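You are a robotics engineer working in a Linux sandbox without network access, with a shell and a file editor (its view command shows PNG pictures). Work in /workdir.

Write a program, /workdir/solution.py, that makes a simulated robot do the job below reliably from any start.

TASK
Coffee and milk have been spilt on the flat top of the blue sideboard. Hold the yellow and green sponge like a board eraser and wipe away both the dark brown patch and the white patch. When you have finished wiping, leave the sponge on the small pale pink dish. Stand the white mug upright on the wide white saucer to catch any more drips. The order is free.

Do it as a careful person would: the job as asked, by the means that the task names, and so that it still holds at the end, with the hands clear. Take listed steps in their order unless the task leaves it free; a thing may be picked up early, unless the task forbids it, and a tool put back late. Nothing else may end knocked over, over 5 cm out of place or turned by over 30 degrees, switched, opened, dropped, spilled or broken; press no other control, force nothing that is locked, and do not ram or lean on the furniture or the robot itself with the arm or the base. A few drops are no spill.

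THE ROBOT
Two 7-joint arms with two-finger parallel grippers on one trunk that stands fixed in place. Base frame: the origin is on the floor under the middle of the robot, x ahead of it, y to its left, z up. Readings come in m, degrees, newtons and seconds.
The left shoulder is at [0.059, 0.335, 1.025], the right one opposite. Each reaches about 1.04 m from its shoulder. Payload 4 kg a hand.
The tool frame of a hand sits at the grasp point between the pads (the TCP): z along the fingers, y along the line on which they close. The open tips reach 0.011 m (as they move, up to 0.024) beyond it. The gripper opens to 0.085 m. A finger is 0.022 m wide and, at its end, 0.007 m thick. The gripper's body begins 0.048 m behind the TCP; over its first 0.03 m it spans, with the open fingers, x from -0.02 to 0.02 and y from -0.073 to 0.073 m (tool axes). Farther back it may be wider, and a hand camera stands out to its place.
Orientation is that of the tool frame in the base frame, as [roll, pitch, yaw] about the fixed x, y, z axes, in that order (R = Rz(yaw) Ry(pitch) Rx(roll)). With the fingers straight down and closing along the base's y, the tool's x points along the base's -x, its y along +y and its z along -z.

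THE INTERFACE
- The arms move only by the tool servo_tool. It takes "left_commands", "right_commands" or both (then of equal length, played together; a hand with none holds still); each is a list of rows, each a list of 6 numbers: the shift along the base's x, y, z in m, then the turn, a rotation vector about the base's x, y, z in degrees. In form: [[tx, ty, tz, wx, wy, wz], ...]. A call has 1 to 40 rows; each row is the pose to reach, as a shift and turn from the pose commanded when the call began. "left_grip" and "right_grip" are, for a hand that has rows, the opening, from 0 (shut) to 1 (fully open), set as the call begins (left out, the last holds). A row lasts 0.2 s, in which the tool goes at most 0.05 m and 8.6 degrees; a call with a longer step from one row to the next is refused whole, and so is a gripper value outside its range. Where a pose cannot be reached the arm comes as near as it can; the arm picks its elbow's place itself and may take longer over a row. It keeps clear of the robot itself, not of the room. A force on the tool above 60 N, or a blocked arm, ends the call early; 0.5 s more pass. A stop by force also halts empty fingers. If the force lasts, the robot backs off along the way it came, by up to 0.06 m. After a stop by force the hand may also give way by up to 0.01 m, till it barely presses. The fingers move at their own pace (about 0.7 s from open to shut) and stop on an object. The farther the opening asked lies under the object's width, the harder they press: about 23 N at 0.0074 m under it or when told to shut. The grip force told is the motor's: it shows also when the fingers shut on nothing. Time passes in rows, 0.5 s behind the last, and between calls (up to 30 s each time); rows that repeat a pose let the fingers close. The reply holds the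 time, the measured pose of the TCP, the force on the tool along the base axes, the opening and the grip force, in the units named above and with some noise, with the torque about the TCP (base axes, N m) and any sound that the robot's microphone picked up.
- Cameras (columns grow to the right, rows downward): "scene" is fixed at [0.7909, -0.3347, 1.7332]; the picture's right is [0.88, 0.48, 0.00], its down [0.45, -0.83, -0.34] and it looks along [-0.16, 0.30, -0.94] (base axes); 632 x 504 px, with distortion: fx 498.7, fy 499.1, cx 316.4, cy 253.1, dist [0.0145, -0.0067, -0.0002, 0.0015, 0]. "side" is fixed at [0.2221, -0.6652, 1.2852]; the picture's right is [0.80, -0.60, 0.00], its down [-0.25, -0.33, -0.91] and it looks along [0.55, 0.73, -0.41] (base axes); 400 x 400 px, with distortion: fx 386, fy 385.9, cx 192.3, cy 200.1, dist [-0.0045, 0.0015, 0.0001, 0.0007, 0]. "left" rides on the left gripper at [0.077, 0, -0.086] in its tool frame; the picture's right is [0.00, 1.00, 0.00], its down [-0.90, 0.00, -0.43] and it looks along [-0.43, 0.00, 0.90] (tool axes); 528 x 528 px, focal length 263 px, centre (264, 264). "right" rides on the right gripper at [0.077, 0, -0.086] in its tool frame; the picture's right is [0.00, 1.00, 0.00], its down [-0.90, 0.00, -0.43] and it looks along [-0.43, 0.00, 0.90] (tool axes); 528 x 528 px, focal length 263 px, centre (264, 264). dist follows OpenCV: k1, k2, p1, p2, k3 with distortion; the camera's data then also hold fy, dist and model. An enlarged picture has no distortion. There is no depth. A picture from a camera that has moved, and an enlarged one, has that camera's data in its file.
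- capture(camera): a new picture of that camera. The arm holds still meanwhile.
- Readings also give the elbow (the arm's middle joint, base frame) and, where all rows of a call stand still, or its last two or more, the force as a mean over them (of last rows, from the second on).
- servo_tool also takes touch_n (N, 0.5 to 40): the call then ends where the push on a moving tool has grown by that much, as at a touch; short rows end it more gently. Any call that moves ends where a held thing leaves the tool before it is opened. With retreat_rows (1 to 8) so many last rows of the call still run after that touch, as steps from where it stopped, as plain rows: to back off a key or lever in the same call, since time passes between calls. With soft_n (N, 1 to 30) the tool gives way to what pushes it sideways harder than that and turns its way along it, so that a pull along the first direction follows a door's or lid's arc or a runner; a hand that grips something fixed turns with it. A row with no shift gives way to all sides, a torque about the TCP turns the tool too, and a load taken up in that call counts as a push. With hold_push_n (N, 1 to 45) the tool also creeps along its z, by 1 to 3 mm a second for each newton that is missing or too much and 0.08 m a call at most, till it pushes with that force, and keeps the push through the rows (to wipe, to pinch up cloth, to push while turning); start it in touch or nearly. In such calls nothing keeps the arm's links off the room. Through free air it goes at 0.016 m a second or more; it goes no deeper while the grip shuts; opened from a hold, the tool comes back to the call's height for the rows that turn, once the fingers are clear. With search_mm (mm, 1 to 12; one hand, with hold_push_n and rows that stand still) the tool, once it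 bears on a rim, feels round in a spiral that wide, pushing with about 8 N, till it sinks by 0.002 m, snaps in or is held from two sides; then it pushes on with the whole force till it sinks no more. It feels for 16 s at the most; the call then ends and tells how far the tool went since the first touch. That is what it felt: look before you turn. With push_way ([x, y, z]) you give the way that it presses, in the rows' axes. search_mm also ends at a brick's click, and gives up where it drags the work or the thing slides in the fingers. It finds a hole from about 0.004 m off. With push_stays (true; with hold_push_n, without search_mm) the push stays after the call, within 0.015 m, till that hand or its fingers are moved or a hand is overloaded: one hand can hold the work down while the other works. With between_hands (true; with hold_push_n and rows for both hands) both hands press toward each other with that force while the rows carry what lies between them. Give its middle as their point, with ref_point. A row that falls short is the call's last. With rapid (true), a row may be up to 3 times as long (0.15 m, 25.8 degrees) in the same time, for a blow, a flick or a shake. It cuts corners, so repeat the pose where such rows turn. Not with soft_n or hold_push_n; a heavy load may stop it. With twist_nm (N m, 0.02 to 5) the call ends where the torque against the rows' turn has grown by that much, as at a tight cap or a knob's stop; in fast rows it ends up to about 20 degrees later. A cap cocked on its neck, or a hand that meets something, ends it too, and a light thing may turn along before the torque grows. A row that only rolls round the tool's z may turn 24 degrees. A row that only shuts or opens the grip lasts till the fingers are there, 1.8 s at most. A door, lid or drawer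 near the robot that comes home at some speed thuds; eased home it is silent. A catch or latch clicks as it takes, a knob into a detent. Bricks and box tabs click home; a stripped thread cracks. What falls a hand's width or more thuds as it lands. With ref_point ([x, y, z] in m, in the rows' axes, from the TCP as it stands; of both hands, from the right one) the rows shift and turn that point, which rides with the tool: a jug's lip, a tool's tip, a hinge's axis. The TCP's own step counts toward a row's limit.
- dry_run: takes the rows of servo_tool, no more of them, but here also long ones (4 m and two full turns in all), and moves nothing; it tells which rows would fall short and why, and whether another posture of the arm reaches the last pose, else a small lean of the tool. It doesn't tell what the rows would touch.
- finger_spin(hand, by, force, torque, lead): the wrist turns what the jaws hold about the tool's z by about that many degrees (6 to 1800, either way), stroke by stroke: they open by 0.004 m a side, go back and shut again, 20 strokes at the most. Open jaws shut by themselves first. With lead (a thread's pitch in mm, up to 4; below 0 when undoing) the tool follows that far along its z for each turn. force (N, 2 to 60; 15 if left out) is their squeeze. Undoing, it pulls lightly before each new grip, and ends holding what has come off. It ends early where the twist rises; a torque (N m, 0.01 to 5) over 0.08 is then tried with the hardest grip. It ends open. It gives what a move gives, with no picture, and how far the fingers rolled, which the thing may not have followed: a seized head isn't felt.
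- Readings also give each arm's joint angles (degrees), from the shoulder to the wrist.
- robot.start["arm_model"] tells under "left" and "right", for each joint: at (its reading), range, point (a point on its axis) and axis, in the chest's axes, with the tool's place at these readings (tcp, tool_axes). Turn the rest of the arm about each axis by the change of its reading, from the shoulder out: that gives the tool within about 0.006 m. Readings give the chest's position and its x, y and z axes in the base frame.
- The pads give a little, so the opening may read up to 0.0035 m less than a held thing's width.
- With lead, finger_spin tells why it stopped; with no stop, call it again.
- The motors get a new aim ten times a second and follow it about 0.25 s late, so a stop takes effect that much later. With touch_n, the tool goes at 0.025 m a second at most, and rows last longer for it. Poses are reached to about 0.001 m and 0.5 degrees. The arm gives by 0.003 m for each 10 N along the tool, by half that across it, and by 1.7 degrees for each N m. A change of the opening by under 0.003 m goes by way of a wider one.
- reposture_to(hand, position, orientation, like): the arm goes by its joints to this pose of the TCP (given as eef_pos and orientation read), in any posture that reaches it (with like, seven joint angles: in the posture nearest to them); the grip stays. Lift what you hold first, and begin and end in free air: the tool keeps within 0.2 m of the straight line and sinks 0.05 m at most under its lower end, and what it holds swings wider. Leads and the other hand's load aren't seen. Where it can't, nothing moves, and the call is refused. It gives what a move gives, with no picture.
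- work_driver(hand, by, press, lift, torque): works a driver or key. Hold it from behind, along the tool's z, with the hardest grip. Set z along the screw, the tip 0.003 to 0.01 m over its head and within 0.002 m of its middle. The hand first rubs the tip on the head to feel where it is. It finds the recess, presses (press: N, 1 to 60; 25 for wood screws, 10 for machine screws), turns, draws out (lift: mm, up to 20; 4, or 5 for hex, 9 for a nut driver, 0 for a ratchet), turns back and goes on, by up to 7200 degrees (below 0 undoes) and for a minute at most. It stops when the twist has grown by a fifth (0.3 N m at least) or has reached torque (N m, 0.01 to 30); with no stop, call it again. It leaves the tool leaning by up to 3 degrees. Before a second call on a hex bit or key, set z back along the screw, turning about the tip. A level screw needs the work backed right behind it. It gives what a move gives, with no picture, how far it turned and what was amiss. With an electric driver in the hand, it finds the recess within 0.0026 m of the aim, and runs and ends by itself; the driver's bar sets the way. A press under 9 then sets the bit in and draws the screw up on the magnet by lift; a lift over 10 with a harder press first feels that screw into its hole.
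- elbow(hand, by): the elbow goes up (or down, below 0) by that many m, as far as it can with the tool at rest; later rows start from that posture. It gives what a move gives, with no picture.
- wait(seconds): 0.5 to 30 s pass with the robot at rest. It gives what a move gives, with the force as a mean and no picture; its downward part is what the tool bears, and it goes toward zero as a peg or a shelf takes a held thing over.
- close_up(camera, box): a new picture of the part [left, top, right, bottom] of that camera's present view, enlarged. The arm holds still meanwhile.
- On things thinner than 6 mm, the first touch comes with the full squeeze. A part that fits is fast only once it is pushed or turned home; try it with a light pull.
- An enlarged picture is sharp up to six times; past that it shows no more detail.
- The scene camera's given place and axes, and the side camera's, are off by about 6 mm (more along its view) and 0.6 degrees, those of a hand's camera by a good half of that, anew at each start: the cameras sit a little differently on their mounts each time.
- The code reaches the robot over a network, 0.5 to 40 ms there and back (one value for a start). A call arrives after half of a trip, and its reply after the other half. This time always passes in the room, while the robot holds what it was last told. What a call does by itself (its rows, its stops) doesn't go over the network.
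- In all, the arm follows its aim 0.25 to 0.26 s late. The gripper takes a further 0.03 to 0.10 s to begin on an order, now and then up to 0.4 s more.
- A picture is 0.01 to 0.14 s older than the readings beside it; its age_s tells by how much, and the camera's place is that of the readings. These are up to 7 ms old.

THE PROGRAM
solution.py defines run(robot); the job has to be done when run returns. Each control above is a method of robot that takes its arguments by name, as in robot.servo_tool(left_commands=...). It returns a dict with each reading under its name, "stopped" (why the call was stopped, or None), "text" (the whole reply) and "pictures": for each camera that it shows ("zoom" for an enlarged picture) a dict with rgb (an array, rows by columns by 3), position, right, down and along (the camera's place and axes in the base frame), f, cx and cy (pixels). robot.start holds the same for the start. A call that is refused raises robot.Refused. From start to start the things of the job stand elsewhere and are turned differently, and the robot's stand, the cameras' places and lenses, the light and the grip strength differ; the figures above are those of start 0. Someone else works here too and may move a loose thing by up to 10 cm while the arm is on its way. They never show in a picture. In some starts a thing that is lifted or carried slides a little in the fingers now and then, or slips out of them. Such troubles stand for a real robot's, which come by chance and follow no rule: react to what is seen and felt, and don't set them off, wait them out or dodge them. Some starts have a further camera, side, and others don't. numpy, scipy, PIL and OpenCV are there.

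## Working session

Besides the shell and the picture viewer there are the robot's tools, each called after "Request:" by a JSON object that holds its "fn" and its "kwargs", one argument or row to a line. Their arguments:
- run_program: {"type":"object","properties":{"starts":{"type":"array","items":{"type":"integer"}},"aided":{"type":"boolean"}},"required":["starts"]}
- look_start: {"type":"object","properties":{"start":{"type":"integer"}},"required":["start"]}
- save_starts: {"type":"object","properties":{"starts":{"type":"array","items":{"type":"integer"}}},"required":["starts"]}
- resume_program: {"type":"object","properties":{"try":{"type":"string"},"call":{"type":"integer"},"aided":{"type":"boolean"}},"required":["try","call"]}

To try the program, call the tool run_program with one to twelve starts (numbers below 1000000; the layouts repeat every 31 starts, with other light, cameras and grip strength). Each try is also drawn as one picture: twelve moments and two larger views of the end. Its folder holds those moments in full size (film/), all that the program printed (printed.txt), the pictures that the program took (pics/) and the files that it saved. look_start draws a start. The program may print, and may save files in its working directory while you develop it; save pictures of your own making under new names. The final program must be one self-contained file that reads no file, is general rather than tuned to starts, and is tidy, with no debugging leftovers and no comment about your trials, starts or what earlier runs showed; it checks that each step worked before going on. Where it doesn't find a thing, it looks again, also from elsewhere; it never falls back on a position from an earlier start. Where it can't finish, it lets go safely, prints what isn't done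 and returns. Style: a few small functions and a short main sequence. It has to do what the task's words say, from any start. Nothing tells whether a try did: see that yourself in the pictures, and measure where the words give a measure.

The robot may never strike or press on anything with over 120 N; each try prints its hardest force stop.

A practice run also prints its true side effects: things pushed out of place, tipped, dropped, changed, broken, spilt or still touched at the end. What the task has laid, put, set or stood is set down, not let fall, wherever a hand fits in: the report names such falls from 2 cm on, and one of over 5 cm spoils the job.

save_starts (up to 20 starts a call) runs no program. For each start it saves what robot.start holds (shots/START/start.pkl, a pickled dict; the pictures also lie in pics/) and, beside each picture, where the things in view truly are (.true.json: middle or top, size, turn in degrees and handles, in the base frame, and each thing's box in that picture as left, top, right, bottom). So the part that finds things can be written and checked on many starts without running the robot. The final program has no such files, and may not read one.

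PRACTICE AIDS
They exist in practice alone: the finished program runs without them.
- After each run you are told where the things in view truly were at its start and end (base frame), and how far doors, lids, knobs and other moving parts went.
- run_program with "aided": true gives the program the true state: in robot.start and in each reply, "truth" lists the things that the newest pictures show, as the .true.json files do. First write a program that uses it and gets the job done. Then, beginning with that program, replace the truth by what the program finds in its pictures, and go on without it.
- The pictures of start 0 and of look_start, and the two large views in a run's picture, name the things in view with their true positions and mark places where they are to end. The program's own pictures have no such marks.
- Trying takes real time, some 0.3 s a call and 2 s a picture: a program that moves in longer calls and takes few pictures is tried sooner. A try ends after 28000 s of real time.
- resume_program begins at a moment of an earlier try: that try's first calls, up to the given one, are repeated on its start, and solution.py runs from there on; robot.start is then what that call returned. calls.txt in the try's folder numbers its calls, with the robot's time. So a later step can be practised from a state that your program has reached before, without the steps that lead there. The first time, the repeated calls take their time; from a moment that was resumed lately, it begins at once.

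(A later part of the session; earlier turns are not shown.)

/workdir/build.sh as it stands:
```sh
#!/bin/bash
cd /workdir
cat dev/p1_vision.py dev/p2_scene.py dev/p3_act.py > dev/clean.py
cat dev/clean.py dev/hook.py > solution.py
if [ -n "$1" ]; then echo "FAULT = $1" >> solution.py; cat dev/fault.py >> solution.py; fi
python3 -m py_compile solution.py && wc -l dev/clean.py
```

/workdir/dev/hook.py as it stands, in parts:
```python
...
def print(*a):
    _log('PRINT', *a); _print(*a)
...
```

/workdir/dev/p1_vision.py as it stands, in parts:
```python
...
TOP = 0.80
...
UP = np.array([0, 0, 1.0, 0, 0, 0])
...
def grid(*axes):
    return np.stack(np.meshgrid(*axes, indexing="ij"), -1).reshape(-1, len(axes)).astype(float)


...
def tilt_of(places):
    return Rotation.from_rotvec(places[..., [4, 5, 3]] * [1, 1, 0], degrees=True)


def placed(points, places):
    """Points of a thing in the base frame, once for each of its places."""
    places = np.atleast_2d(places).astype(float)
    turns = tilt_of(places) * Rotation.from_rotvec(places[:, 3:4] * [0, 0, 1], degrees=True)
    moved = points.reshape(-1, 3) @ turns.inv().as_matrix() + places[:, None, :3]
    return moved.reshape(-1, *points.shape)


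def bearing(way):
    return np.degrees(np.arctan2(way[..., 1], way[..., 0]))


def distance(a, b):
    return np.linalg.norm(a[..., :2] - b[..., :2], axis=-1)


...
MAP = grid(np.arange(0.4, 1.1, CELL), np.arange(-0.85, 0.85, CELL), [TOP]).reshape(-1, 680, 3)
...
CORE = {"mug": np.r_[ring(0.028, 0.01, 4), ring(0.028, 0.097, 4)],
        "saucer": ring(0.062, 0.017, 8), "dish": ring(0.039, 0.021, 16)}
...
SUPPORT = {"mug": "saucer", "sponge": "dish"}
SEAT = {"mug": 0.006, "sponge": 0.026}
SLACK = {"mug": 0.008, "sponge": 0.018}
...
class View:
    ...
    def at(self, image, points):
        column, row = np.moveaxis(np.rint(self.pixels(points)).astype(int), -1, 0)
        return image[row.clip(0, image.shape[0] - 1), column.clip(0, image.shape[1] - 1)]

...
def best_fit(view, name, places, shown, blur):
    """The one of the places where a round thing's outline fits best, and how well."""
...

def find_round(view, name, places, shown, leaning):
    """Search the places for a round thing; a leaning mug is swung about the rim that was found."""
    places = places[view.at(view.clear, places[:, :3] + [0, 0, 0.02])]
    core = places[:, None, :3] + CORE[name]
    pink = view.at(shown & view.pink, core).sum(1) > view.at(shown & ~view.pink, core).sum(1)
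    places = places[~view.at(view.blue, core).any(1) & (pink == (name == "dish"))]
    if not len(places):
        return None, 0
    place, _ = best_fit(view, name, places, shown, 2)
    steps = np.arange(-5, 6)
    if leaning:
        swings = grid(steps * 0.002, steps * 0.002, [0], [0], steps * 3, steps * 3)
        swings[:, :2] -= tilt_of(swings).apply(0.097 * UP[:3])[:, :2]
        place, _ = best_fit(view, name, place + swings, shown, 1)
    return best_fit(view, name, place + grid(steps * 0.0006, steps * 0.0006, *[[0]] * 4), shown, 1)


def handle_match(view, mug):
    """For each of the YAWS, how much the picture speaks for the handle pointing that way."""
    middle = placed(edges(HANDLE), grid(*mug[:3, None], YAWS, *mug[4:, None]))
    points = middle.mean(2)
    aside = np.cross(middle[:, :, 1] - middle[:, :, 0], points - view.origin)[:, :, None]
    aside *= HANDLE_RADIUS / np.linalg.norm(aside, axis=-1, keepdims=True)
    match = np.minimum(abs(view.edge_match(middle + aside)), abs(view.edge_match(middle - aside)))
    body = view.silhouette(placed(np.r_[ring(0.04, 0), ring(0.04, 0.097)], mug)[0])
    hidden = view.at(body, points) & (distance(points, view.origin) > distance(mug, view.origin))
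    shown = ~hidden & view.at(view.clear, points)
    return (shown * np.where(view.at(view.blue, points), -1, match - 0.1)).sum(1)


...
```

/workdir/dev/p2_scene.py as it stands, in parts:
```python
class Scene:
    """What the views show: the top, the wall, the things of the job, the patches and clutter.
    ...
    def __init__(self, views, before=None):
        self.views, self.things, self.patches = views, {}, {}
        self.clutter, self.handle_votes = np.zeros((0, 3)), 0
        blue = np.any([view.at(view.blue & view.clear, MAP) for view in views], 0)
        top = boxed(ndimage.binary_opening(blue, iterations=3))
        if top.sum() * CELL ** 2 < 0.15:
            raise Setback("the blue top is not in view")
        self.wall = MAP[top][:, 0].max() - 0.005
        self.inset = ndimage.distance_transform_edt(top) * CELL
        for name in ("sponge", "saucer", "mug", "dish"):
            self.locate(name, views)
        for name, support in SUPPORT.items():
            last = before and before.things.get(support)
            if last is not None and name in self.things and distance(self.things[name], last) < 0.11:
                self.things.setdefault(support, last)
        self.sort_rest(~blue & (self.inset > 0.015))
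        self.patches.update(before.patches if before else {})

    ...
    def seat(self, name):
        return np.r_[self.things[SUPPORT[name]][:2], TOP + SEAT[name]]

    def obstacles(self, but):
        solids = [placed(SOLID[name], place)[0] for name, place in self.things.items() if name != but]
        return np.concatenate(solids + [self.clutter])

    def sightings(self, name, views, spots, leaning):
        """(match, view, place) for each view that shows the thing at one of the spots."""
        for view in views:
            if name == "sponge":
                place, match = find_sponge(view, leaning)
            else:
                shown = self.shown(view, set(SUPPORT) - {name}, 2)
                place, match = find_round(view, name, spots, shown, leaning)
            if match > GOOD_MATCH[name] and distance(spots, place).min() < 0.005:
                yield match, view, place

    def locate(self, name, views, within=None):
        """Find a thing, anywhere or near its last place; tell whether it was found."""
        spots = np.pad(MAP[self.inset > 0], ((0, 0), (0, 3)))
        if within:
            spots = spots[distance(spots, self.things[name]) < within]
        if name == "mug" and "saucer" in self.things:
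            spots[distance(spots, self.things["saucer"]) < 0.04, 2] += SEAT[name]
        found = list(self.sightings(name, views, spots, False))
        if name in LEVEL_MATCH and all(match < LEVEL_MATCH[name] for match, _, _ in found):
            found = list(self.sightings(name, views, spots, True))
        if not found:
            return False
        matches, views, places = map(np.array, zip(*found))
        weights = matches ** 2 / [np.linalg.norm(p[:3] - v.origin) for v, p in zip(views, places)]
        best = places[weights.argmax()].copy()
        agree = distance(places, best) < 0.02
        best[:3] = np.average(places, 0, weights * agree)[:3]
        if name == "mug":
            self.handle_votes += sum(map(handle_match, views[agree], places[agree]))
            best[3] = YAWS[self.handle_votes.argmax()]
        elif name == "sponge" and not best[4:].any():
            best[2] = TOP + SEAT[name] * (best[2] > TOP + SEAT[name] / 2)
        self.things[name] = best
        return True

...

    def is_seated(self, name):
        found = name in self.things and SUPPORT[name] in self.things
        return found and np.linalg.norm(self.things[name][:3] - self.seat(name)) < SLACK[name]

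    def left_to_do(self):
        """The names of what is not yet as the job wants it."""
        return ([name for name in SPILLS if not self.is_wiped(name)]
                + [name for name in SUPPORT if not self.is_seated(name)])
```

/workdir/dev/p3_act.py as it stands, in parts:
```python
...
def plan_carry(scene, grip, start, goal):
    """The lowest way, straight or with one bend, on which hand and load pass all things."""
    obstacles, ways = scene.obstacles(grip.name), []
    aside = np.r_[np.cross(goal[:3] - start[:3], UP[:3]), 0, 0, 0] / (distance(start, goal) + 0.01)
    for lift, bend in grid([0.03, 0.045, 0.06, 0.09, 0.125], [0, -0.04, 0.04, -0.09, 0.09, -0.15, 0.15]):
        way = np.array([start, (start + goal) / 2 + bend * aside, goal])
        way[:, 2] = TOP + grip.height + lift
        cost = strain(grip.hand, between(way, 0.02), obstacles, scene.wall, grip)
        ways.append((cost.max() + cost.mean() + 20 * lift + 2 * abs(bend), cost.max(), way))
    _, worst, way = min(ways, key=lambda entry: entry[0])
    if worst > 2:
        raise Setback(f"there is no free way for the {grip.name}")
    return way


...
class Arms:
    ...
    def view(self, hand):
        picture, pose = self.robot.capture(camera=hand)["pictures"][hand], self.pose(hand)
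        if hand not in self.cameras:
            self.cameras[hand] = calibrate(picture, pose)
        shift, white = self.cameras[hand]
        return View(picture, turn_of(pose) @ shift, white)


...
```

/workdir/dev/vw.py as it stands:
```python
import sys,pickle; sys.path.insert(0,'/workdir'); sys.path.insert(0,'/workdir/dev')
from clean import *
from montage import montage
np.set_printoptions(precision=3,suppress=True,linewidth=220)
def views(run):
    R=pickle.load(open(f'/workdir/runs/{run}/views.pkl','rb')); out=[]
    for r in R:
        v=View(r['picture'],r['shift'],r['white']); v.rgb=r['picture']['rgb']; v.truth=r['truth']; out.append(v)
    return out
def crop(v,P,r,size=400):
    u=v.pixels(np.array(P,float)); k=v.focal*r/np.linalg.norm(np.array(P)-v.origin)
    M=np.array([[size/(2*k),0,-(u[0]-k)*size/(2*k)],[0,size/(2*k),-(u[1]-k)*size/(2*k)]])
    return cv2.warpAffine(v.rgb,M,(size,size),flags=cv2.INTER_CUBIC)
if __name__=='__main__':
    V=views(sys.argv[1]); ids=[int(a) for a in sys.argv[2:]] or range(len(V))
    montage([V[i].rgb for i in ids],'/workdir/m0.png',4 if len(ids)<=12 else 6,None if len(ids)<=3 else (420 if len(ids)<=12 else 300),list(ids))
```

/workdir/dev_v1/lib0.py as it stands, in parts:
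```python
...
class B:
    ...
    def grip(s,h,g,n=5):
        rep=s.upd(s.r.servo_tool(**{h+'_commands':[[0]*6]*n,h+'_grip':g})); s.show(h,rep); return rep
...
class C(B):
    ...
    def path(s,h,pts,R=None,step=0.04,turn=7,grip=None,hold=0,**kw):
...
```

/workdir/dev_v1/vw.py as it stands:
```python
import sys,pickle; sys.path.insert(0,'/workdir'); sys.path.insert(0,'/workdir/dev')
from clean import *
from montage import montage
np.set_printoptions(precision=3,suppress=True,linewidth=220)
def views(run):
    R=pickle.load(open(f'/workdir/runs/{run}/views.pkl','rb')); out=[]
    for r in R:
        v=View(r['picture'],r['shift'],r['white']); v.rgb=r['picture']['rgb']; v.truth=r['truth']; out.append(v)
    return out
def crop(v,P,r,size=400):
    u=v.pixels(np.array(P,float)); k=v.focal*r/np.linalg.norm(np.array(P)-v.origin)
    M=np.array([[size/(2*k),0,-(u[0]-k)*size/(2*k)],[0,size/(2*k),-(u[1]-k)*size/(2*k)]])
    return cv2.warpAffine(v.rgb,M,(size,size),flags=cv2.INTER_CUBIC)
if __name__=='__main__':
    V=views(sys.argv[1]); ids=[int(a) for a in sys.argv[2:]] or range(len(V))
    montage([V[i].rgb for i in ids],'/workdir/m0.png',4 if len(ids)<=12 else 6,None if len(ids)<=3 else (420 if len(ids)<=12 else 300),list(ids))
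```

```bash
cd /workdir && python3 dev/summ.py 015 | cut -c1-420; sed -n '/PRINT drop mug/,$p' runs/015_start93/log.txt | grep -E "view|^       (mug|saucer)|locate mug|PRINT|^< plan_grasp" | cut -c1-170 | head -30; for s in 97 103; do grep -B14 "does not hang" runs/015_start$s/log.txt | grep -E "#|view" | cut -c1-220; done
```

```text
015_start93 mug 111(t23) sp 4 td 8 7 30 lift 0.914 0.862 0.862 0.877 0.877 grasp right,0.846,0.115,0.884,0,65,60. left,0.853,0.015,0.875,15.776,69.851,-73.879 left,0.852,0.014,0.875,12.805,65.004,-70.665 left,0.847,0.015,0.878,9.139,61.679,-72.607 right,0.684,-0.173,0.832,0,30,96.902 right,0.831,-0.297,0.858,0,30,-9.155 dryfail 0   ['drop mug at 0.100 lift 0.030', 'the mug is not in the fingers', 'the mug is no longe
015_start95 mug 5(t0) sp 9 td 4 6 6 37 lift 0.906 0.906 0.862 0.862 0.877 0.877 grasp left,0.883,0.341,0.876,0,35,-30. left,0.842,0.154,0.876,0,35,-40. right,0.654,-0.171,0.832,0,20,-26.728 right,0.646,-0.221,0.846,-27.96,1.404,31.764 dryfail 0   ['drop mug at 0.063 lift 0.030', 'the mug is not in the fingers', 'drop sponge at 0.060 lift 0.045', 'the sponge is not in the fingers']
015_start96 mug 5(t0) sp 4 td 4 7 7 7 35 lift 0.906 0.906 0.906 0.862 0.862 0.877 0.877 grasp right,0.812,0.082,0.876,0,40,20. right,0.861,-0.051,0.882,0,40,5. right,0.856,-0.066,0.882,0,40,0. right,0.662,-0.22,0.832,0,20,-15.205 right,0.773,-0.171,0.848,-32.989,9.854,34.967 dryfail 0   ['drop mug at 0.027 lift 0.030', 'the mug is not in the fingers', 'drop sponge at 0.060 lift 0.045', 'the sponge is not in the finge
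015_start97 mug 5(t0) sp 3 td 3 4 9 10 9 37 lift 0.906 0.906 0.906 0.906 0.906 0.862 0.862 0.877 0.877 grasp left,0.904,0.136,0.876,0,40,-5. left,0.841,0.015,0.873,-7.8,56.178,-24.133 left,0.841,0.008,0.873,-3.083,54.858,-27.71 left,0.838,-0.06,0.882,0,40,-30. right,0.568,-0.045,0.832,0,20,93.79 right,0.753,-0.199,0.847,-32.442,4.546,25.428 dryfail 0   ['drop mug at 0.073 lift 0.030', 'the mug is not in the fingers',
015_start98 mug 2(t0) sp 3 td 4 6 5 32 lift 0.906 0.921 0.906 0.862 0.862 0.877 0.877 grasp left,0.821,0.237,0.876,0,35,10. left,0.824,0.179,0.876,0,40,10. right,0.664,-0.257,0.832,0,30,-2.984 right,0.837,-0.108,0.858,0,35,20.774 dryfail 0 ['#18[-0.6, 0.6, -4.2]']  ['drop mug at 0.105 lift 0.030', 'the mug is not in the fingers', 'drop sponge at 0.031 lift 0.045', 'the sponge is not in the fingers']
015_start100 mug 2(t0) sp 4 td 2 6 6 30 lift 0.906 0.906 0.862 0.862 0.877 0.877 grasp left,0.831,0.171,0.876,0,40,-10. left,0.87,0.008,0.882,7.134,37.726,-24.48 right,0.69,-0.249,0.832,-0,40,-66.071 right,0.871,-0.211,0.858,0,40,2.339 dryfail 0   ['drop mug at 0.039 lift 0.030', 'the mug is not in the fingers', 'drop sponge at 0.025 lift 0.045', 'the sponge is not in the fingers']
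015_start101 mug 4(t0) sp 1 td 2 8 9 35 lift 0.910 0.906 0.862 0.862 0.877 0.877 grasp left,0.884,0.219,0.88,0,45,25. right,0.858,-0.042,0.875,-1.085,43.961,5.692 right,0.672,-0.242,0.832,0,30,-15.894 right,0.803,-0.269,0.846,-29.054,10.102,32.114 dryfail 0   ['drop mug at 0.063 lift 0.030', 'the mug is not in the fingers', 'drop sponge at 0.070 lift 0.045', 'the sponge is not in the fingers']
015_start103 mug 3(t0) sp 3 td 32 4 8 8 35 lift 0.906 0.906 0.906 0.862 0.862 0.877 0.877 grasp left,0.87,0.149,0.876,0,40,-45. left,0.859,0.026,0.876,-5.907,44.098,-41.039 left,0.856,0.035,0.876,0,40,-45. right,0.615,-0.25,0.832,0,20,-9.241 right,0.769,-0.205,0.858,0,20,-0.888 dryfail 0   ['drop mug at 0.067 lift 0.030', 'the mug is not in the fingers', 'the mug does not hang free in the fingers', 'drop sponge at 0.
PRINT drop mug at 0.100 lift 0.030
PRINT Setback: the mug is not in the fingers
    view 4 onge[0.684,-0.175,0.816] dish[0.831,-0.313,0.814,166.0,0]  mug[0.85,0.021,0.849,85.0,23] ucer[0.851,-0.109,0.81,155.0,0]  box[0.729,0.401,0.836,-72.0,0]
    view 5 onge[0.684,-0.175,0.816] dish[0.831,-0.313,0.814,166.0,0]  mug[0.85,0.021,0.849,85.0,23] ucer[0.851,-0.109,0.81,155.0,0]  box[0.729,0.401,0.836,-72.0,0]
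       saucer [  0.853  -0.112   0.8   -54.26    0.      0.   ] 0.71
       saucer [ 0.852 -0.108  0.8   26.127  0.     0.   ] 0.76
       mug [ 0.724  0.314  0.8   42.133  0.     0.   ] 0.19
       mug [ 0.854  0.01   0.8   44.543  0.     0.   ] 0.19
       mug [ 0.733  0.319  0.8   41.15   3.    -9.   ] 0.25
       mug [ 0.86   0.004  0.8   43.126 -9.    -9.   ] 0.38
    locate mug True [  0.86    0.004   0.8   273.     -9.     -9.   ]
< plan_grasp 1.5s ('left', array([  0.  ,   0.  ,   0.08,   0.  ,  50.  , -60.  ]), array([  0.848,   0.017,   0.878,   7.007,  62.131, -65.848]))
    view 6 onge[0.684,-0.175,0.816] dish[0.831,-0.313,0.814,166.0,0]  mug[0.85,0.021,0.849,85.0,23] ucer[0.851,-0.109,0.81,155.0,0]  box[0.729,0.401,0.836,-72.0,0]
       mug [  0.851   0.008   0.8   -56.342   0.      0.   ] 0.22
       mug [  0.873  -0.006   0.8   -52.777 -15.    -15.   ] 0.37
    locate mug True [  0.873  -0.006   0.8   273.    -15.    -15.   ]
< plan_grasp 0.8s ('left', array([  0.  ,   0.  ,   0.08,   0.  ,  50.  , -60.  ]), array([  0.853,   0.015,   0.875,  15.776,  69.851, -73.879]))
    view 7 onge[0.684,-0.175,0.816] dish[0.831,-0.313,0.814,166.0,0]  mug[0.85,0.021,0.849,85.0,23] ucer[0.851,-0.109,0.81,155.0,0]  box[0.729,0.401,0.836,-72.0,0]
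       mug [  0.855  -0.014   0.8   -59.411   0.      0.   ] 0.10
       mug [  0.874   0.002   0.8   -49.303   3.    -15.   ] 0.13
    locate mug False [  0.873  -0.006   0.8   273.    -15.    -15.   ]
PRINT Setback: the mug is no longer where it was
    view 8 onge[0.684,-0.175,0.816] dish[0.831,-0.313,0.814,166.0,0]  mug[0.85,0.021,0.849,85.0,23] ucer[0.851,-0.109,0.81,155.0,0]  box[0.729,0.401,0.836,-72.0,0]
    view 9 onge[0.684,-0.175,0.816] dish[0.831,-0.313,0.814,166.0,0]  mug[0.85,0.021,0.849,85.0,23] ucer[0.851,-0.109,0.81,155.0,0]  box[0.729,0.401,0.836,-72.0,0]
       saucer [  0.853  -0.113   0.8   -54.177   0.      0.   ] 0.72
       saucer [ 0.851 -0.108  0.8   25.978  0.     0.   ] 0.76
       mug [ 0.728  0.318  0.8   40.985  0.     0.   ] 0.19
       mug [ 0.852  0.01   0.8   44.761  0.     0.   ] 0.21
       mug [ 0.734  0.32   0.8   40.123  3.    -9.   ] 0.25
       mug [  0.865   0.007   0.8    42.869  -6.    -12.   ] 0.36
  #37 t 83.4 l 12 {'touch_n': 4} [0.8421, 0.0188, 0.872] [174.6, -52.1, -26.2] F [-1.1, 0.4, 1.6] T [0.04, 0.01, 0.02] w 0.0846 0.1  
  #38 t 85.3 l 6 {'left_grip': 0.7764705882352941} [0.8423, 0.0183, 0.8725] [174.4, -52.2, -26.1] F [-0.1, -0.1, 1.9] T [-0.07, 0.02, 0.05] w 0.0766 24.5  
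  #39 t 87.3 r 6  [0.5731, -0.4228, 1.1702] [-179.6, -27.9, 15.1] F [0.2, -0.7, -0.5] T [0.03, -0.01, -0.01] w 0.0849 0.0  
  #40 t 88.5 r 3  [0.5693, -0.422, 1.169] [179.8, -28.0, 14.9] F [-0.3, -0.1, 0.8] T [-0.02, -0.04, -0.02] w 0.0849 0.1  
  #41 t 89.8 l 4  [0.842, 0.0175, 0.9034] [174.6, -52.1, -26.2] F [-0.1, 0.3, -3.5] T [0.01, 0.02, -0.01] w 0.0766 25.1  
  #42 t 91.5 l 8 {'touch_n': 2} [0.8433, -0.0047, 0.9057] [176.0, -48.4, -27.4] F [-0.5, -1.1, -2.6] T [0.03, 0.01, 0.01] w 0.0766 24.6 stopped in row 3 (left hand): the force on the tool changed by as much as was asked;
    view 7 onge[0.615,-0.25,0.816] dish[0.797,-0.273,0.814,131.0,0]  mug[0.862,0.005,0.853,-81.0,6] ucer[0.855,-0.048,0.822,139.0,25]  box[0.729,0.401,0.836,-72.0,0]
  #32 t 77.2 l 9 {'touch_n': 4} [0.8591, 0.0252, 0.8754] [174.2, -44.2, -41.2] F [-0.7, -0.1, 0.6] T [0.0, -0.01, -0.02] w 0.0853 0.0  
  #33 t 79.2 l 6 {'left_grip': 0.7764705882352941} [0.8591, 0.0253, 0.8758] [174.2, -44.2, -41.2] F [-0.3, 0.3, 0.7] T [-0.01, 0.01, 0.0] w 0.0769 42.2  
  #34 t 81.2 r 6  [0.5701, -0.4132, 1.1706] [-179.8, -28.1, 14.9] F [0.2, 0.0, -0.6] T [0.02, -0.01, 0.01] w 0.0851 0.2  
  #35 t 82.5 l 4  [0.8607, 0.0262, 0.9075] [174.4, -44.3, -41.2] F [0.7, 1.3, 2.1] T [0.06, -0.01, 0.02] w 0.0777 41.4  
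```

```bash
cd /workdir && python3 - <<'EOF'
def sub(s,a,b):
    assert s.count(a)==1,(s.count(a),a)
    return s.replace(a,b)
p='dev/p1_vision.py'; s=open(p).read()
a=s.index('def find_round'); b=s.index('def handle_match')
s=s[:a]+'''def swung(places, reach, tilts):
    """A mug's places shifted within reach and tilted about its rim, with its foot's edge down."""
    shifts = np.arange(-reach, reach + 0.001, 0.002)
    new = places[:, None] + grid(shifts, shifts, [0], [0], tilts, tilts)
    axes = tilt_of(new.reshape(-1, 6)).apply(UP[:3]).reshape(len(places), -1, 3)
    new[..., :2] += 0.097 * (tilt_of(places).apply(UP[:3])[:, None] - axes)[..., :2]
    new[..., 2] = TOP + 0.002 + 0.036 * np.linalg.norm(axes[..., :2], axis=-1)
    return new.reshape(-1, 6)


def find_round(view, name, spots, shown, leaning):
    """Search the spots for a round thing, first coarsely and then finely."""
    places = spots[view.at(view.clear & ~view.blue, spots[:, :3] + CORE[name].max(0) * UP[:3])]
    if leaning and len(places):
        places = swung(places[::3], 0, np.arange(-30, 31, 15))
    core = placed(CORE[name], places)
    pink = view.at(shown & view.pink, core).sum(1) > view.at(shown & ~view.pink, core).sum(1)
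    places = places[~view.at(view.blue, core).any(1) & (pink == (name == "dish"))]
    if not len(places):
        return None, 0
    place, _ = best_fit(view, name, places, shown, 2)
    for reach, tilts in ((0.008, np.arange(-12, 13, 4)), (0.004, np.arange(-4, 5, 2))) if leaning else ():
        place, _ = best_fit(view, name, swung(place[None], reach, tilts), shown, 1.5)
    fine = np.arange(-5, 6) * 0.0006
    return best_fit(view, name, place + grid(fine, fine, *[[0]] * 4), shown, 1)


'''+s[b:]
open(p,'w').write(s)
p='dev/p3_act.py'; s=open(p).read()
s=sub(s,"        way[:, 2] = TOP + grip.height + lift\n","        way[:, 2:5] = TOP + grip.height + lift, 0, grip.lean\n")
open(p,'w').write(s)
EOF
./build.sh && cat > dev/t_tilt.py <<'EOF'
import sys,glob,time; sys.path.insert(0,'/workdir/dev')
from vw import *
for run,ids in (('015_start93',range(4,14)),('013_start93',range(4,12)),('013_start95',range(4,8)),('015_start97',range(4,12)),('013_start100',range(8,12)),('013_start101',range(4,8))):
  V=views(run); sc=Scene(V[:2]); sp=np.pad(MAP[sc.inset>0],((0,0),(0,3)))
  for i in ids:
    v=V[i]; t=time.time(); T=v.truth['white mug']
    a=find_round(v,'mug',sp,v.clear,False); b=find_round(v,'mug',sp,v.clear,True)
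    if b[0] is not None: print(run,i,'r%.2f'%np.linalg.norm(v.origin-T['centre']),T['centre'],T['tilt'],'%.2f'%a[1],b[0][[0,1,2,4,5]],'%.2f'%b[1],placed(np.array([[0,0,.097]]),b[0])[0,0],'%.1fs'%(time.time()-t))
EOF
python3 dev/t_tilt.py
```

```text
764 dev/clean.py
015_start93 4 r0.53 [0.85, 0.021, 0.849] 23 0.19 [  0.914  -0.025   0.831 -29.    -44.   ] 0.59 [0.85  0.017 0.889] 5.0s
015_start93 5 r0.54 [0.85, 0.021, 0.849] 23 0.19 [  0.846  -0.016   0.816 -22.     -2.   ] 0.64 [0.842 0.02  0.905] 3.4s
015_start93 6 r0.25 [0.85, 0.021, 0.849] 23 0.22 [  0.851  -0.011   0.816 -23.     -5.   ] 0.48 [0.843 0.026 0.905] 4.9s
015_start93 7 r0.18 [0.85, 0.021, 0.849] 23 0.15 [  0.839  -0.004   0.813 -18.      2.   ] 0.35 [0.842 0.026 0.905] 8.4s
015_start93 8 r0.53 [0.85, 0.021, 0.849] 23 0.19 [  0.887  -0.004   0.822 -17.    -30.   ] 0.44 [0.84  0.023 0.902] 5.1s
015_start93 9 r0.54 [0.85, 0.021, 0.849] 23 0.21 [  0.845  -0.018   0.816 -23.     -2.   ] 0.66 [0.842 0.02  0.905] 2.5s
015_start93 10 r0.53 [0.85, 0.021, 0.849] 23 0.21 [  0.892  -0.032   0.826 -32.    -28.   ] 0.48 [0.849 0.017 0.898] 3.0s
015_start93 11 r0.56 [0.85, 0.021, 0.849] 23 0.31 [ 0.853 -0.003  0.809 -8.    -7.   ] 0.50 [0.841 0.01  0.904] 3.6s
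015_start93 12 r0.25 [0.85, 0.021, 0.849] 23 0.22 [  0.889  -0.036   0.829 -38.    -30.   ] 0.54 [0.845 0.021 0.893] 6.7s
015_start93 13 r0.18 [0.85, 0.021, 0.849] 23 0.16 [  0.895  -0.033   0.829 -36.    -34.   ] 0.36 [0.845 0.021 0.892] 6.5s
013_start93 4 r0.53 [0.856, 0.023, 0.846] 36 0.18 [  0.892   0.011   0.822 -15.    -30.   ] 0.40 [0.844 0.035 0.903] 3.4s
013_start93 5 r0.55 [0.856, 0.023, 0.846] 36 0.21 [  0.848  -0.015   0.817 -25.      0.   ] 0.36 [0.848 0.026 0.905] 2.1s
013_start93 6 r0.54 [0.856, 0.023, 0.846] 36 0.20 [  0.89   -0.011   0.826 -32.    -28.   ] 0.42 [0.846 0.038 0.898] 2.0s
013_start93 7 r0.56 [0.856, 0.023, 0.846] 36 0.30 [ 0.859  0.007  0.808 -4.    -9.   ] 0.45 [0.844 0.013 0.904] 2.2s
013_start93 8 r0.44 [0.856, 0.023, 0.846] 36 0.15 [  0.812  -0.112   0.821 -28.    -15.   ] 0.32 [ 0.788 -0.067  0.903] 3.4s
013_start93 9 r0.45 [0.856, 0.023, 0.846] 36 0.15 [  0.844  -0.023   0.823 -36.      4.   ] 0.54 [0.85  0.034 0.902] 2.0s
013_start93 10 r0.62 [0.856, 0.023, 0.846] 36 0.13 [  0.891   0.039   0.821   4.    -32.   ] 0.30 [0.84  0.032 0.903] 3.5s
013_start93 11 r0.64 [0.856, 0.023, 0.846] 36 0.23 [  0.843  -0.024   0.823 -36.      4.   ] 0.51 [0.849 0.033 0.902] 2.8s
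013_start95 4 r0.51 [0.84, 0.079, 0.856] 10 0.31 [ 0.84   0.103  0.808  9.    -3.   ] 0.54 [0.835 0.088 0.904] 2.9s
013_start95 5 r0.57 [0.84, 0.079, 0.856] 10 0.33 [ 0.843  0.116  0.81  13.    -4.   ] 0.63 [0.836 0.094 0.905] 2.2s
013_start95 6 r0.50 [0.84, 0.079, 0.856] 10 0.30 [ 0.837  0.102  0.808  9.    -2.   ] 0.53 [0.834 0.087 0.904] 2.2s
013_start95 7 r0.59 [0.84, 0.079, 0.856] 10 0.00 [  0.849   0.04    0.825  32.    -24.   ] 0.31 [ 0.812 -0.01   0.899] 1.4s
015_start97 4 r0.52 [0.828, 0.028, 0.85] 8 0.28 [ 0.842  0.012  0.807 -5.    -7.   ] 0.53 [0.831 0.02  0.903] 2.9s
015_start97 5 r0.53 [0.828, 0.028, 0.85] 8 0.39 [ 0.844  0.005  0.807 -6.    -6.   ] 0.64 [0.834 0.015 0.903] 1.9s
015_start97 6 r0.23 [0.828, 0.028, 0.85] 8 0.23 [  0.89   -0.016   0.828 -25.    -38.   ] 0.56 [0.833 0.022 0.896] 1.7s
015_start97 7 r0.18 [0.828, 0.028, 0.85] 8 0.19 [ 0.841  0.012  0.806 -5.    -4.   ] 0.38 [0.834 0.02  0.902] 1.7s
015_start97 8 r0.52 [0.826, 0.017, 0.85] 11 0.29 [  0.839  -0.003   0.81  -11.     -5.   ] 0.60 [0.83  0.015 0.904] 2.6s
015_start97 9 r0.53 [0.826, 0.017, 0.85] 11 0.30 [  0.838  -0.009   0.809 -10.     -3.   ] 0.60 [0.833 0.008 0.904] 1.8s
015_start97 10 r0.53 [0.826, 0.017, 0.85] 11 0.22 [ 0.841 -0.     0.809 -9.    -6.   ] 0.52 [0.831 0.015 0.904] 1.8s
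015_start97 11 r0.54 [0.826, 0.017, 0.85] 11 0.29 [ 0.848  0.005  0.807 -4.    -7.   ] 0.64 [0.836 0.012 0.903] 1.6s
013_start100 8 r0.52 [0.865, 0.151, 0.829] 89 0.27 [ 0.847  0.162  0.803 -2.     0.   ] 0.28 [0.847 0.165 0.9  ] 2.8s
013_start100 9 r0.64 [0.865, 0.151, 0.829] 89 0.20 [  0.888   0.113   0.822 -28.    -19.   ] 0.25 [0.857 0.158 0.903] 2.4s
013_start100 10 r0.49 [0.865, 0.151, 0.829] 89 0.17 [  0.829  -0.004   0.824 -34.    -15.   ] 0.34 [0.805 0.049 0.901] 2.6s
013_start100 11 r0.67 [0.865, 0.151, 0.829] 89 0.12 [  0.827  -0.013   0.823  34.    -13.   ] 0.37 [ 0.807 -0.066  0.901] 1.9s
013_start101 4 r0.52 [0.808, 0.04, 0.829] 89 0.18 [  0.806  -0.124   0.823 -34.    -13.   ] 0.35 [ 0.786 -0.07   0.901] 2.0s
013_start101 5 r0.55 [0.808, 0.04, 0.829] 89 0.19 [ 0.788  0.036  0.809 11.     0.   ] 0.26 [0.788 0.017 0.904] 2.0s
013_start101 6 r0.52 [0.808, 0.04, 0.829] 89 0.23 [  0.841   0.026   0.819  19.    -21.   ] 0.29 [ 0.807 -0.005  0.904] 1.8s
013_start101 7 r0.57 [0.808, 0.04, 0.829] 89 0.16 [ 0.79   0.035  0.814 19.     0.   ] 0.29 [0.79  0.003 0.905] 1.5s
```

```bash
cd /workdir && python3 - <<'EOF'
def sub(s,a,b):
    assert s.count(a)==1,(s.count(a),a)
    return s.replace(a,b)
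p='dev/p1_vision.py'; s=open(p).read()
a=s.index('def swung'); b=s.index('def handle_match')
s=s[:a]+'''def leaning_on(saucer, spots):
    """Places of a mug that leans inward on the saucer's slope or outward from its rim."""
    spots = spots[distance(spots, saucer) < 0.115]
    outward, tilt = np.radians(grid(bearing(spots - saucer), np.arange(-12, 37, 6))).T
    places = np.repeat(spots, len(tilt) // max(len(spots), 1), 0)
    places[:, 2] = TOP + 0.002 + 0.036 * abs(np.sin(tilt))
    places[:, 4:] = np.degrees(tilt * [-np.sin(outward), np.cos(outward)]).T
    return places


def find_round(view, name, places, shown, leaning):
    """Search the places for a round thing, then refine; a leaning mug is swung about its rim."""
    places = places[view.at(view.clear & ~view.blue, places[:, :3] + [0, 0, 0.02])]
    core = placed(CORE[name], places)
    pink = view.at(shown & view.pink, core).sum(1) > view.at(shown & ~view.pink, core).sum(1)
    places = places[~view.at(view.blue, core).any(1) & (pink == (name == "dish"))]
    if not len(places):
        return None, 0
    place, _ = best_fit(view, name, places, shown, 2)
    steps = np.arange(-4, 5)
    if leaning:
        swings = grid(steps * 0.0015, steps * 0.0015, [0], [0], steps * 2, steps * 2)
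        swings[:, :2] -= tilt_of(swings).apply(0.097 * UP[:3])[:, :2]
        place, _ = best_fit(view, name, place + swings, shown, 1.5)
    return best_fit(view, name, place + grid(steps * 0.0007, steps * 0.0007, *[[0]] * 4), shown, 1)


'''+s[b:]
open(p,'w').write(s)
p='dev/p2_scene.py'; s=open(p).read()
s=sub(s,'''        for name in ("sponge", "saucer", "mug", "dish"):
            self.locate(name, views)
        for name, support in SUPPORT.items():
            last = before and before.things.get(support)
            if last is not None and name in self.things and distance(self.things[name], last) < 0.11:
                self.things.setdefault(support, last)
''','''        if before:
            self.things = {name: place for name, place in before.things.items() if name not in SUPPORT}
        seen = [name for name in ("sponge", "saucer", "mug", "dish") if self.locate(name, views)]
        for name, support in SUPPORT.items():
            if support not in seen and self.offset(name) > 0.12:
                self.things.pop(support, None)
''')
s=sub(s,'''    def obstacles(self, but):''','''    def offset(self, name):
        """How far the mug or the sponge is from its seat."""
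        known = name in self.things and SUPPORT[name] in self.things
        return np.linalg.norm(self.things[name][:3] - self.seat(name)) if known else np.inf

    def obstacles(self, but):''')
a=s.index('    def is_seated'); b=s.index('    def left_to_do')
s=s[:a]+s[b:]
s=sub(s,"if not self.is_seated(name)])","if self.offset(name) > SLACK[name]])")
s=sub(s,'''        for view in views:
            if name == "sponge":''','''        if name == "mug" and "saucer" in self.things:
            spots = spots + np.outer(distance(spots, self.things["saucer"]) < 0.04, SEAT[name] * UP)
            spots = leaning_on(self.things["saucer"], spots) if leaning else spots
        for view in views if len(spots) else ():
            if name == "sponge":''')
s=sub(s,'''        if name == "mug" and "saucer" in self.things:
            spots[distance(spots, self.things["saucer"]) < 0.04, 2] += SEAT[name]
''','')
s=sub(s,"distance(spots, place).min() < 0.005:","distance(spots, place).min() < 0.015:")
s=sub(s,"found = list(self.sightings(name, views, spots, True))","found = list(self.sightings(name, views, spots, True)) or found")
open(p,'w').write(s)
EOF
./build.sh && cat > dev/t_tilt.py <<'EOF'
import sys,glob,time; sys.path.insert(0,'/workdir/dev')
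from vw import *
for run,ids in (('015_start93',range(4,14)),('013_start93',range(4,12)),('013_start95',range(4,8)),('015_start97',range(4,12)),('015_start103',range(4,12)),('013_start100',range(8,12)),('013_start101',range(4,8))):
  V=views(run); sc=Scene(V[:2]); sp=np.pad(MAP[sc.inset>0],((0,0),(0,3)))
  for i in ids:
    v=V[i]; t=time.time(); T=v.truth['white mug']
    a=find_round(v,'mug',sp,v.clear,False); b=find_round(v,'mug',leaning_on(sc.things['saucer'],sp),v.clear,True)
    if b[0] is not None: print(run,i,'r%.2f'%np.linalg.norm(v.origin-T['centre']),T['centre'],T['tilt'],'%.2f'%a[1],b[0][[0,1,2,4,5]],'%.2f'%b[1],placed(np.array([[0,0,.097]]),b[0])[0,0],'%.1fs'%(time.time()-t))
EOF
python3 dev/t_tilt.py
```

```text
766 dev/clean.py
015_start93 4 r0.53 [0.85, 0.021, 0.849] 23 0.19 [  0.85   -0.018   0.817 -25.942  -3.67 ] 0.60 [0.844 0.024 0.904] 3.2s
015_start93 5 r0.54 [0.85, 0.021, 0.849] 23 0.19 [  0.845  -0.019   0.817 -23.935  -1.761] 0.61 [0.842 0.021 0.905] 1.4s
015_start93 6 r0.25 [0.85, 0.021, 0.849] 23 0.21 [  0.861  -0.029   0.817 -31.945  -9.629] 0.50 [0.846 0.022 0.898] 2.0s
015_start93 7 r0.18 [0.85, 0.021, 0.849] 23 0.14 [  0.844  -0.02    0.817 -27.942   0.33 ] 0.39 [0.844 0.025 0.902] 2.9s
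015_start93 8 r0.53 [0.85, 0.021, 0.849] 23 0.17 [  0.852  -0.011   0.817 -21.942  -5.67 ] 0.59 [0.842 0.025 0.906] 2.3s
015_start93 9 r0.54 [0.85, 0.021, 0.849] 23 0.20 [  0.848  -0.019   0.817 -23.935  -3.761] 0.64 [0.842 0.021 0.905] 1.9s
015_start93 10 r0.53 [0.85, 0.021, 0.849] 23 0.21 [  0.852  -0.014   0.817 -23.945  -5.629] 0.61 [0.843 0.025 0.905] 1.9s
015_start93 11 r0.56 [0.85, 0.021, 0.849] 23 0.31 [  0.85   -0.015   0.817 -19.974  -5.111] 0.60 [0.842 0.018 0.907] 2.3s
015_start93 12 r0.25 [0.85, 0.021, 0.849] 23 0.23 [  0.861  -0.029   0.817 -31.945  -9.629] 0.55 [0.845 0.022 0.898] 1.9s
015_start93 13 r0.18 [0.85, 0.021, 0.849] 23 0.15 [  0.858  -0.028   0.817 -31.942  -7.67 ] 0.47 [0.846 0.023 0.898] 2.7s
013_start93 4 r0.53 [0.856, 0.023, 0.846] 36 0.19 [  0.847  -0.022   0.823 -37.987   3.02 ] 0.57 [0.852 0.038 0.899] 1.4s
013_start93 5 r0.55 [0.856, 0.023, 0.846] 36 0.22 [  0.846  -0.018   0.817 -29.968   2.763] 0.42 [0.85  0.031 0.901] 1.2s
013_start93 6 r0.54 [0.856, 0.023, 0.846] 36 0.20 [  0.844  -0.021   0.823 -37.987   5.046] 0.54 [0.852 0.039 0.899] 1.2s
013_start93 7 r0.56 [0.856, 0.023, 0.846] 36 0.29 [  0.85   -0.011   0.817 -23.992  -0.604] 0.48 [0.849 0.028 0.905] 1.4s
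013_start93 8 r0.44 [0.856, 0.023, 0.846] 36 0.16 [  0.847  -0.023   0.823 -37.987   3.02 ] 0.55 [0.852 0.037 0.899] 2.0s
013_start93 9 r0.45 [0.856, 0.023, 0.846] 36 0.15 [  0.849  -0.015   0.817 -25.968  -1.237] 0.38 [0.847 0.027 0.904] 2.0s
013_start93 10 r0.62 [0.856, 0.023, 0.846] 36 0.13 [  0.844  -0.022   0.823 -37.987   5.02 ] 0.56 [0.852 0.038 0.899] 2.4s
013_start93 11 r0.64 [0.856, 0.023, 0.846] 36 0.24 [  0.844  -0.019   0.817 -31.992   5.396] 0.42 [0.853 0.033 0.899] 2.0s
013_start95 4 r0.51 [0.84, 0.079, 0.856] 10 0.30 [ 0.838  0.105  0.809  9.973 -2.811] 0.54 [0.834 0.088 0.905] 1.5s
013_start95 5 r0.57 [0.84, 0.079, 0.856] 10 0.34 [ 0.841  0.114  0.809 11.78  -2.286] 0.63 [0.837 0.094 0.904] 1.2s
013_start95 6 r0.50 [0.84, 0.079, 0.856] 10 0.30 [ 0.84   0.102  0.806  9.971 -2.589] 0.52 [0.836 0.085 0.901] 1.3s
013_start95 7 r0.59 [0.84, 0.079, 0.856] 10 0.19 [  0.801   0.064   0.817  14.975 -17.344] 0.22 [0.772 0.039 0.906] 0.8s
015_start97 4 r0.52 [0.828, 0.028, 0.85] 8 0.28 [ 0.84   0.012  0.809 -5.757 -6.403] 0.56 [0.829 0.022 0.905] 2.3s
015_start97 5 r0.53 [0.828, 0.028, 0.85] 8 0.37 [ 0.843  0.006  0.806 -5.925 -4.943] 0.67 [0.835 0.016 0.902] 1.6s
015_start97 6 r0.23 [0.828, 0.028, 0.85] 8 0.23 [ 0.842  0.011  0.806 -5.935 -4.879] 0.55 [0.834 0.022 0.902] 2.3s
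015_start97 7 r0.18 [0.828, 0.028, 0.85] 8 0.18 [ 0.843  0.011  0.806 -5.962 -4.675] 0.40 [0.835 0.021 0.902] 2.4s
015_start97 8 r0.52 [0.826, 0.017, 0.85] 11 0.28 [ 0.841 -0.002  0.809 -9.691 -6.706] 0.59 [0.829 0.014 0.904] 2.3s
015_start97 9 r0.53 [0.826, 0.017, 0.85] 11 0.31 [ 0.84  -0.008  0.809 -9.73  -4.533] 0.62 [0.832 0.008 0.905] 1.8s
015_start97 10 r0.53 [0.826, 0.017, 0.85] 11 0.24 [ 0.838  0.003  0.813 -9.551 -5.994] 0.50 [0.828 0.019 0.908] 2.2s
015_start97 11 r0.54 [0.826, 0.017, 0.85] 11 0.24 [ 0.849  0.004  0.809 -3.984 -8.629] 0.61 [0.835 0.01  0.905] 1.7s
015_start103 4 r0.54 [0.862, 0.005, 0.853] 6 0.36 [ 0.858  0.02   0.806 -5.999 -2.131] 0.62 [0.854 0.03  0.902] 2.6s
015_start103 5 r0.55 [0.862, 0.005, 0.853] 6 0.41 [ 0.859  0.019  0.802 -6.     0.   ] 0.55 [0.859 0.029 0.898] 2.3s
015_start103 6 r0.24 [0.862, 0.005, 0.853] 6 0.32 [ 0.857  0.019  0.806 -5.993  0.283] 0.61 [0.857 0.029 0.902] 2.0s
015_start103 7 r0.19 [0.862, 0.005, 0.853] 6 0.39 [ 0.856  0.021  0.802 -4.     2.   ] 0.54 [0.859 0.027 0.899] 1.9s
015_start103 8 r0.53 [0.858, 0.014, 0.852] 4 0.48 [ 0.851  0.034  0.806 -1.992 -0.306] 0.58 [0.85  0.038 0.903] 2.7s
015_start103 9 r0.55 [0.858, 0.014, 0.852] 4 0.50 [ 0.855  0.028  0.802 -4.     0.   ] 0.55 [0.855 0.035 0.899] 2.0s
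015_start103 10 r0.24 [0.858, 0.014, 0.852] 4 0.57 [ 0.856  0.032  0.802 -2.     0.   ] 0.66 [0.856 0.036 0.899] 2.0s
015_start103 11 r0.19 [0.858, 0.014, 0.852] 4 0.47 [ 0.856  0.022  0.802 -8.     0.   ] 0.57 [0.856 0.036 0.898] 1.9s
013_start100 8 r0.52 [0.865, 0.151, 0.829] 89 0.26 [  0.865   0.026   0.813 -12.959 -18.011] 0.22 [0.835 0.047 0.903] 2.0s
013_start100 9 r0.64 [0.865, 0.151, 0.829] 89 0.20 [  0.839  -0.04    0.817  14.123 -17.778] 0.17 [ 0.809 -0.063  0.906] 2.0s
013_start100 10 r0.49 [0.865, 0.151, 0.829] 89 0.18 [  0.837   0.007   0.823 -27.292 -21.45 ] 0.28 [0.803 0.051 0.903] 1.9s
013_start100 11 r0.67 [0.865, 0.151, 0.829] 89 0.12 [  0.828  -0.021   0.82   29.077 -13.348] 0.32 [ 0.806 -0.067  0.902] 1.7s
013_start101 4 r0.52 [0.808, 0.04, 0.829] 89 0.16 [  0.811  -0.115   0.82  -26.776 -15.398] 0.27 [ 0.786 -0.072  0.903] 1.2s
013_start101 5 r0.55 [0.808, 0.04, 0.829] 89 0.19 [ 0.827 -0.157  0.802  2.    -4.   ] 0.22 [ 0.82  -0.161  0.899] 1.4s
013_start101 6 r0.52 [0.808, 0.04, 0.829] 89 0.23 [  0.859  -0.088   0.817 -31.289 -13.798] 0.20 [ 0.837 -0.038  0.897] 1.0s
013_start101 7 r0.57 [0.808, 0.04, 0.829] 89 0.23 [  0.847  -0.164   0.809   6.737 -13.36 ] 0.22 [ 0.825 -0.175  0.903] 1.6s
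```

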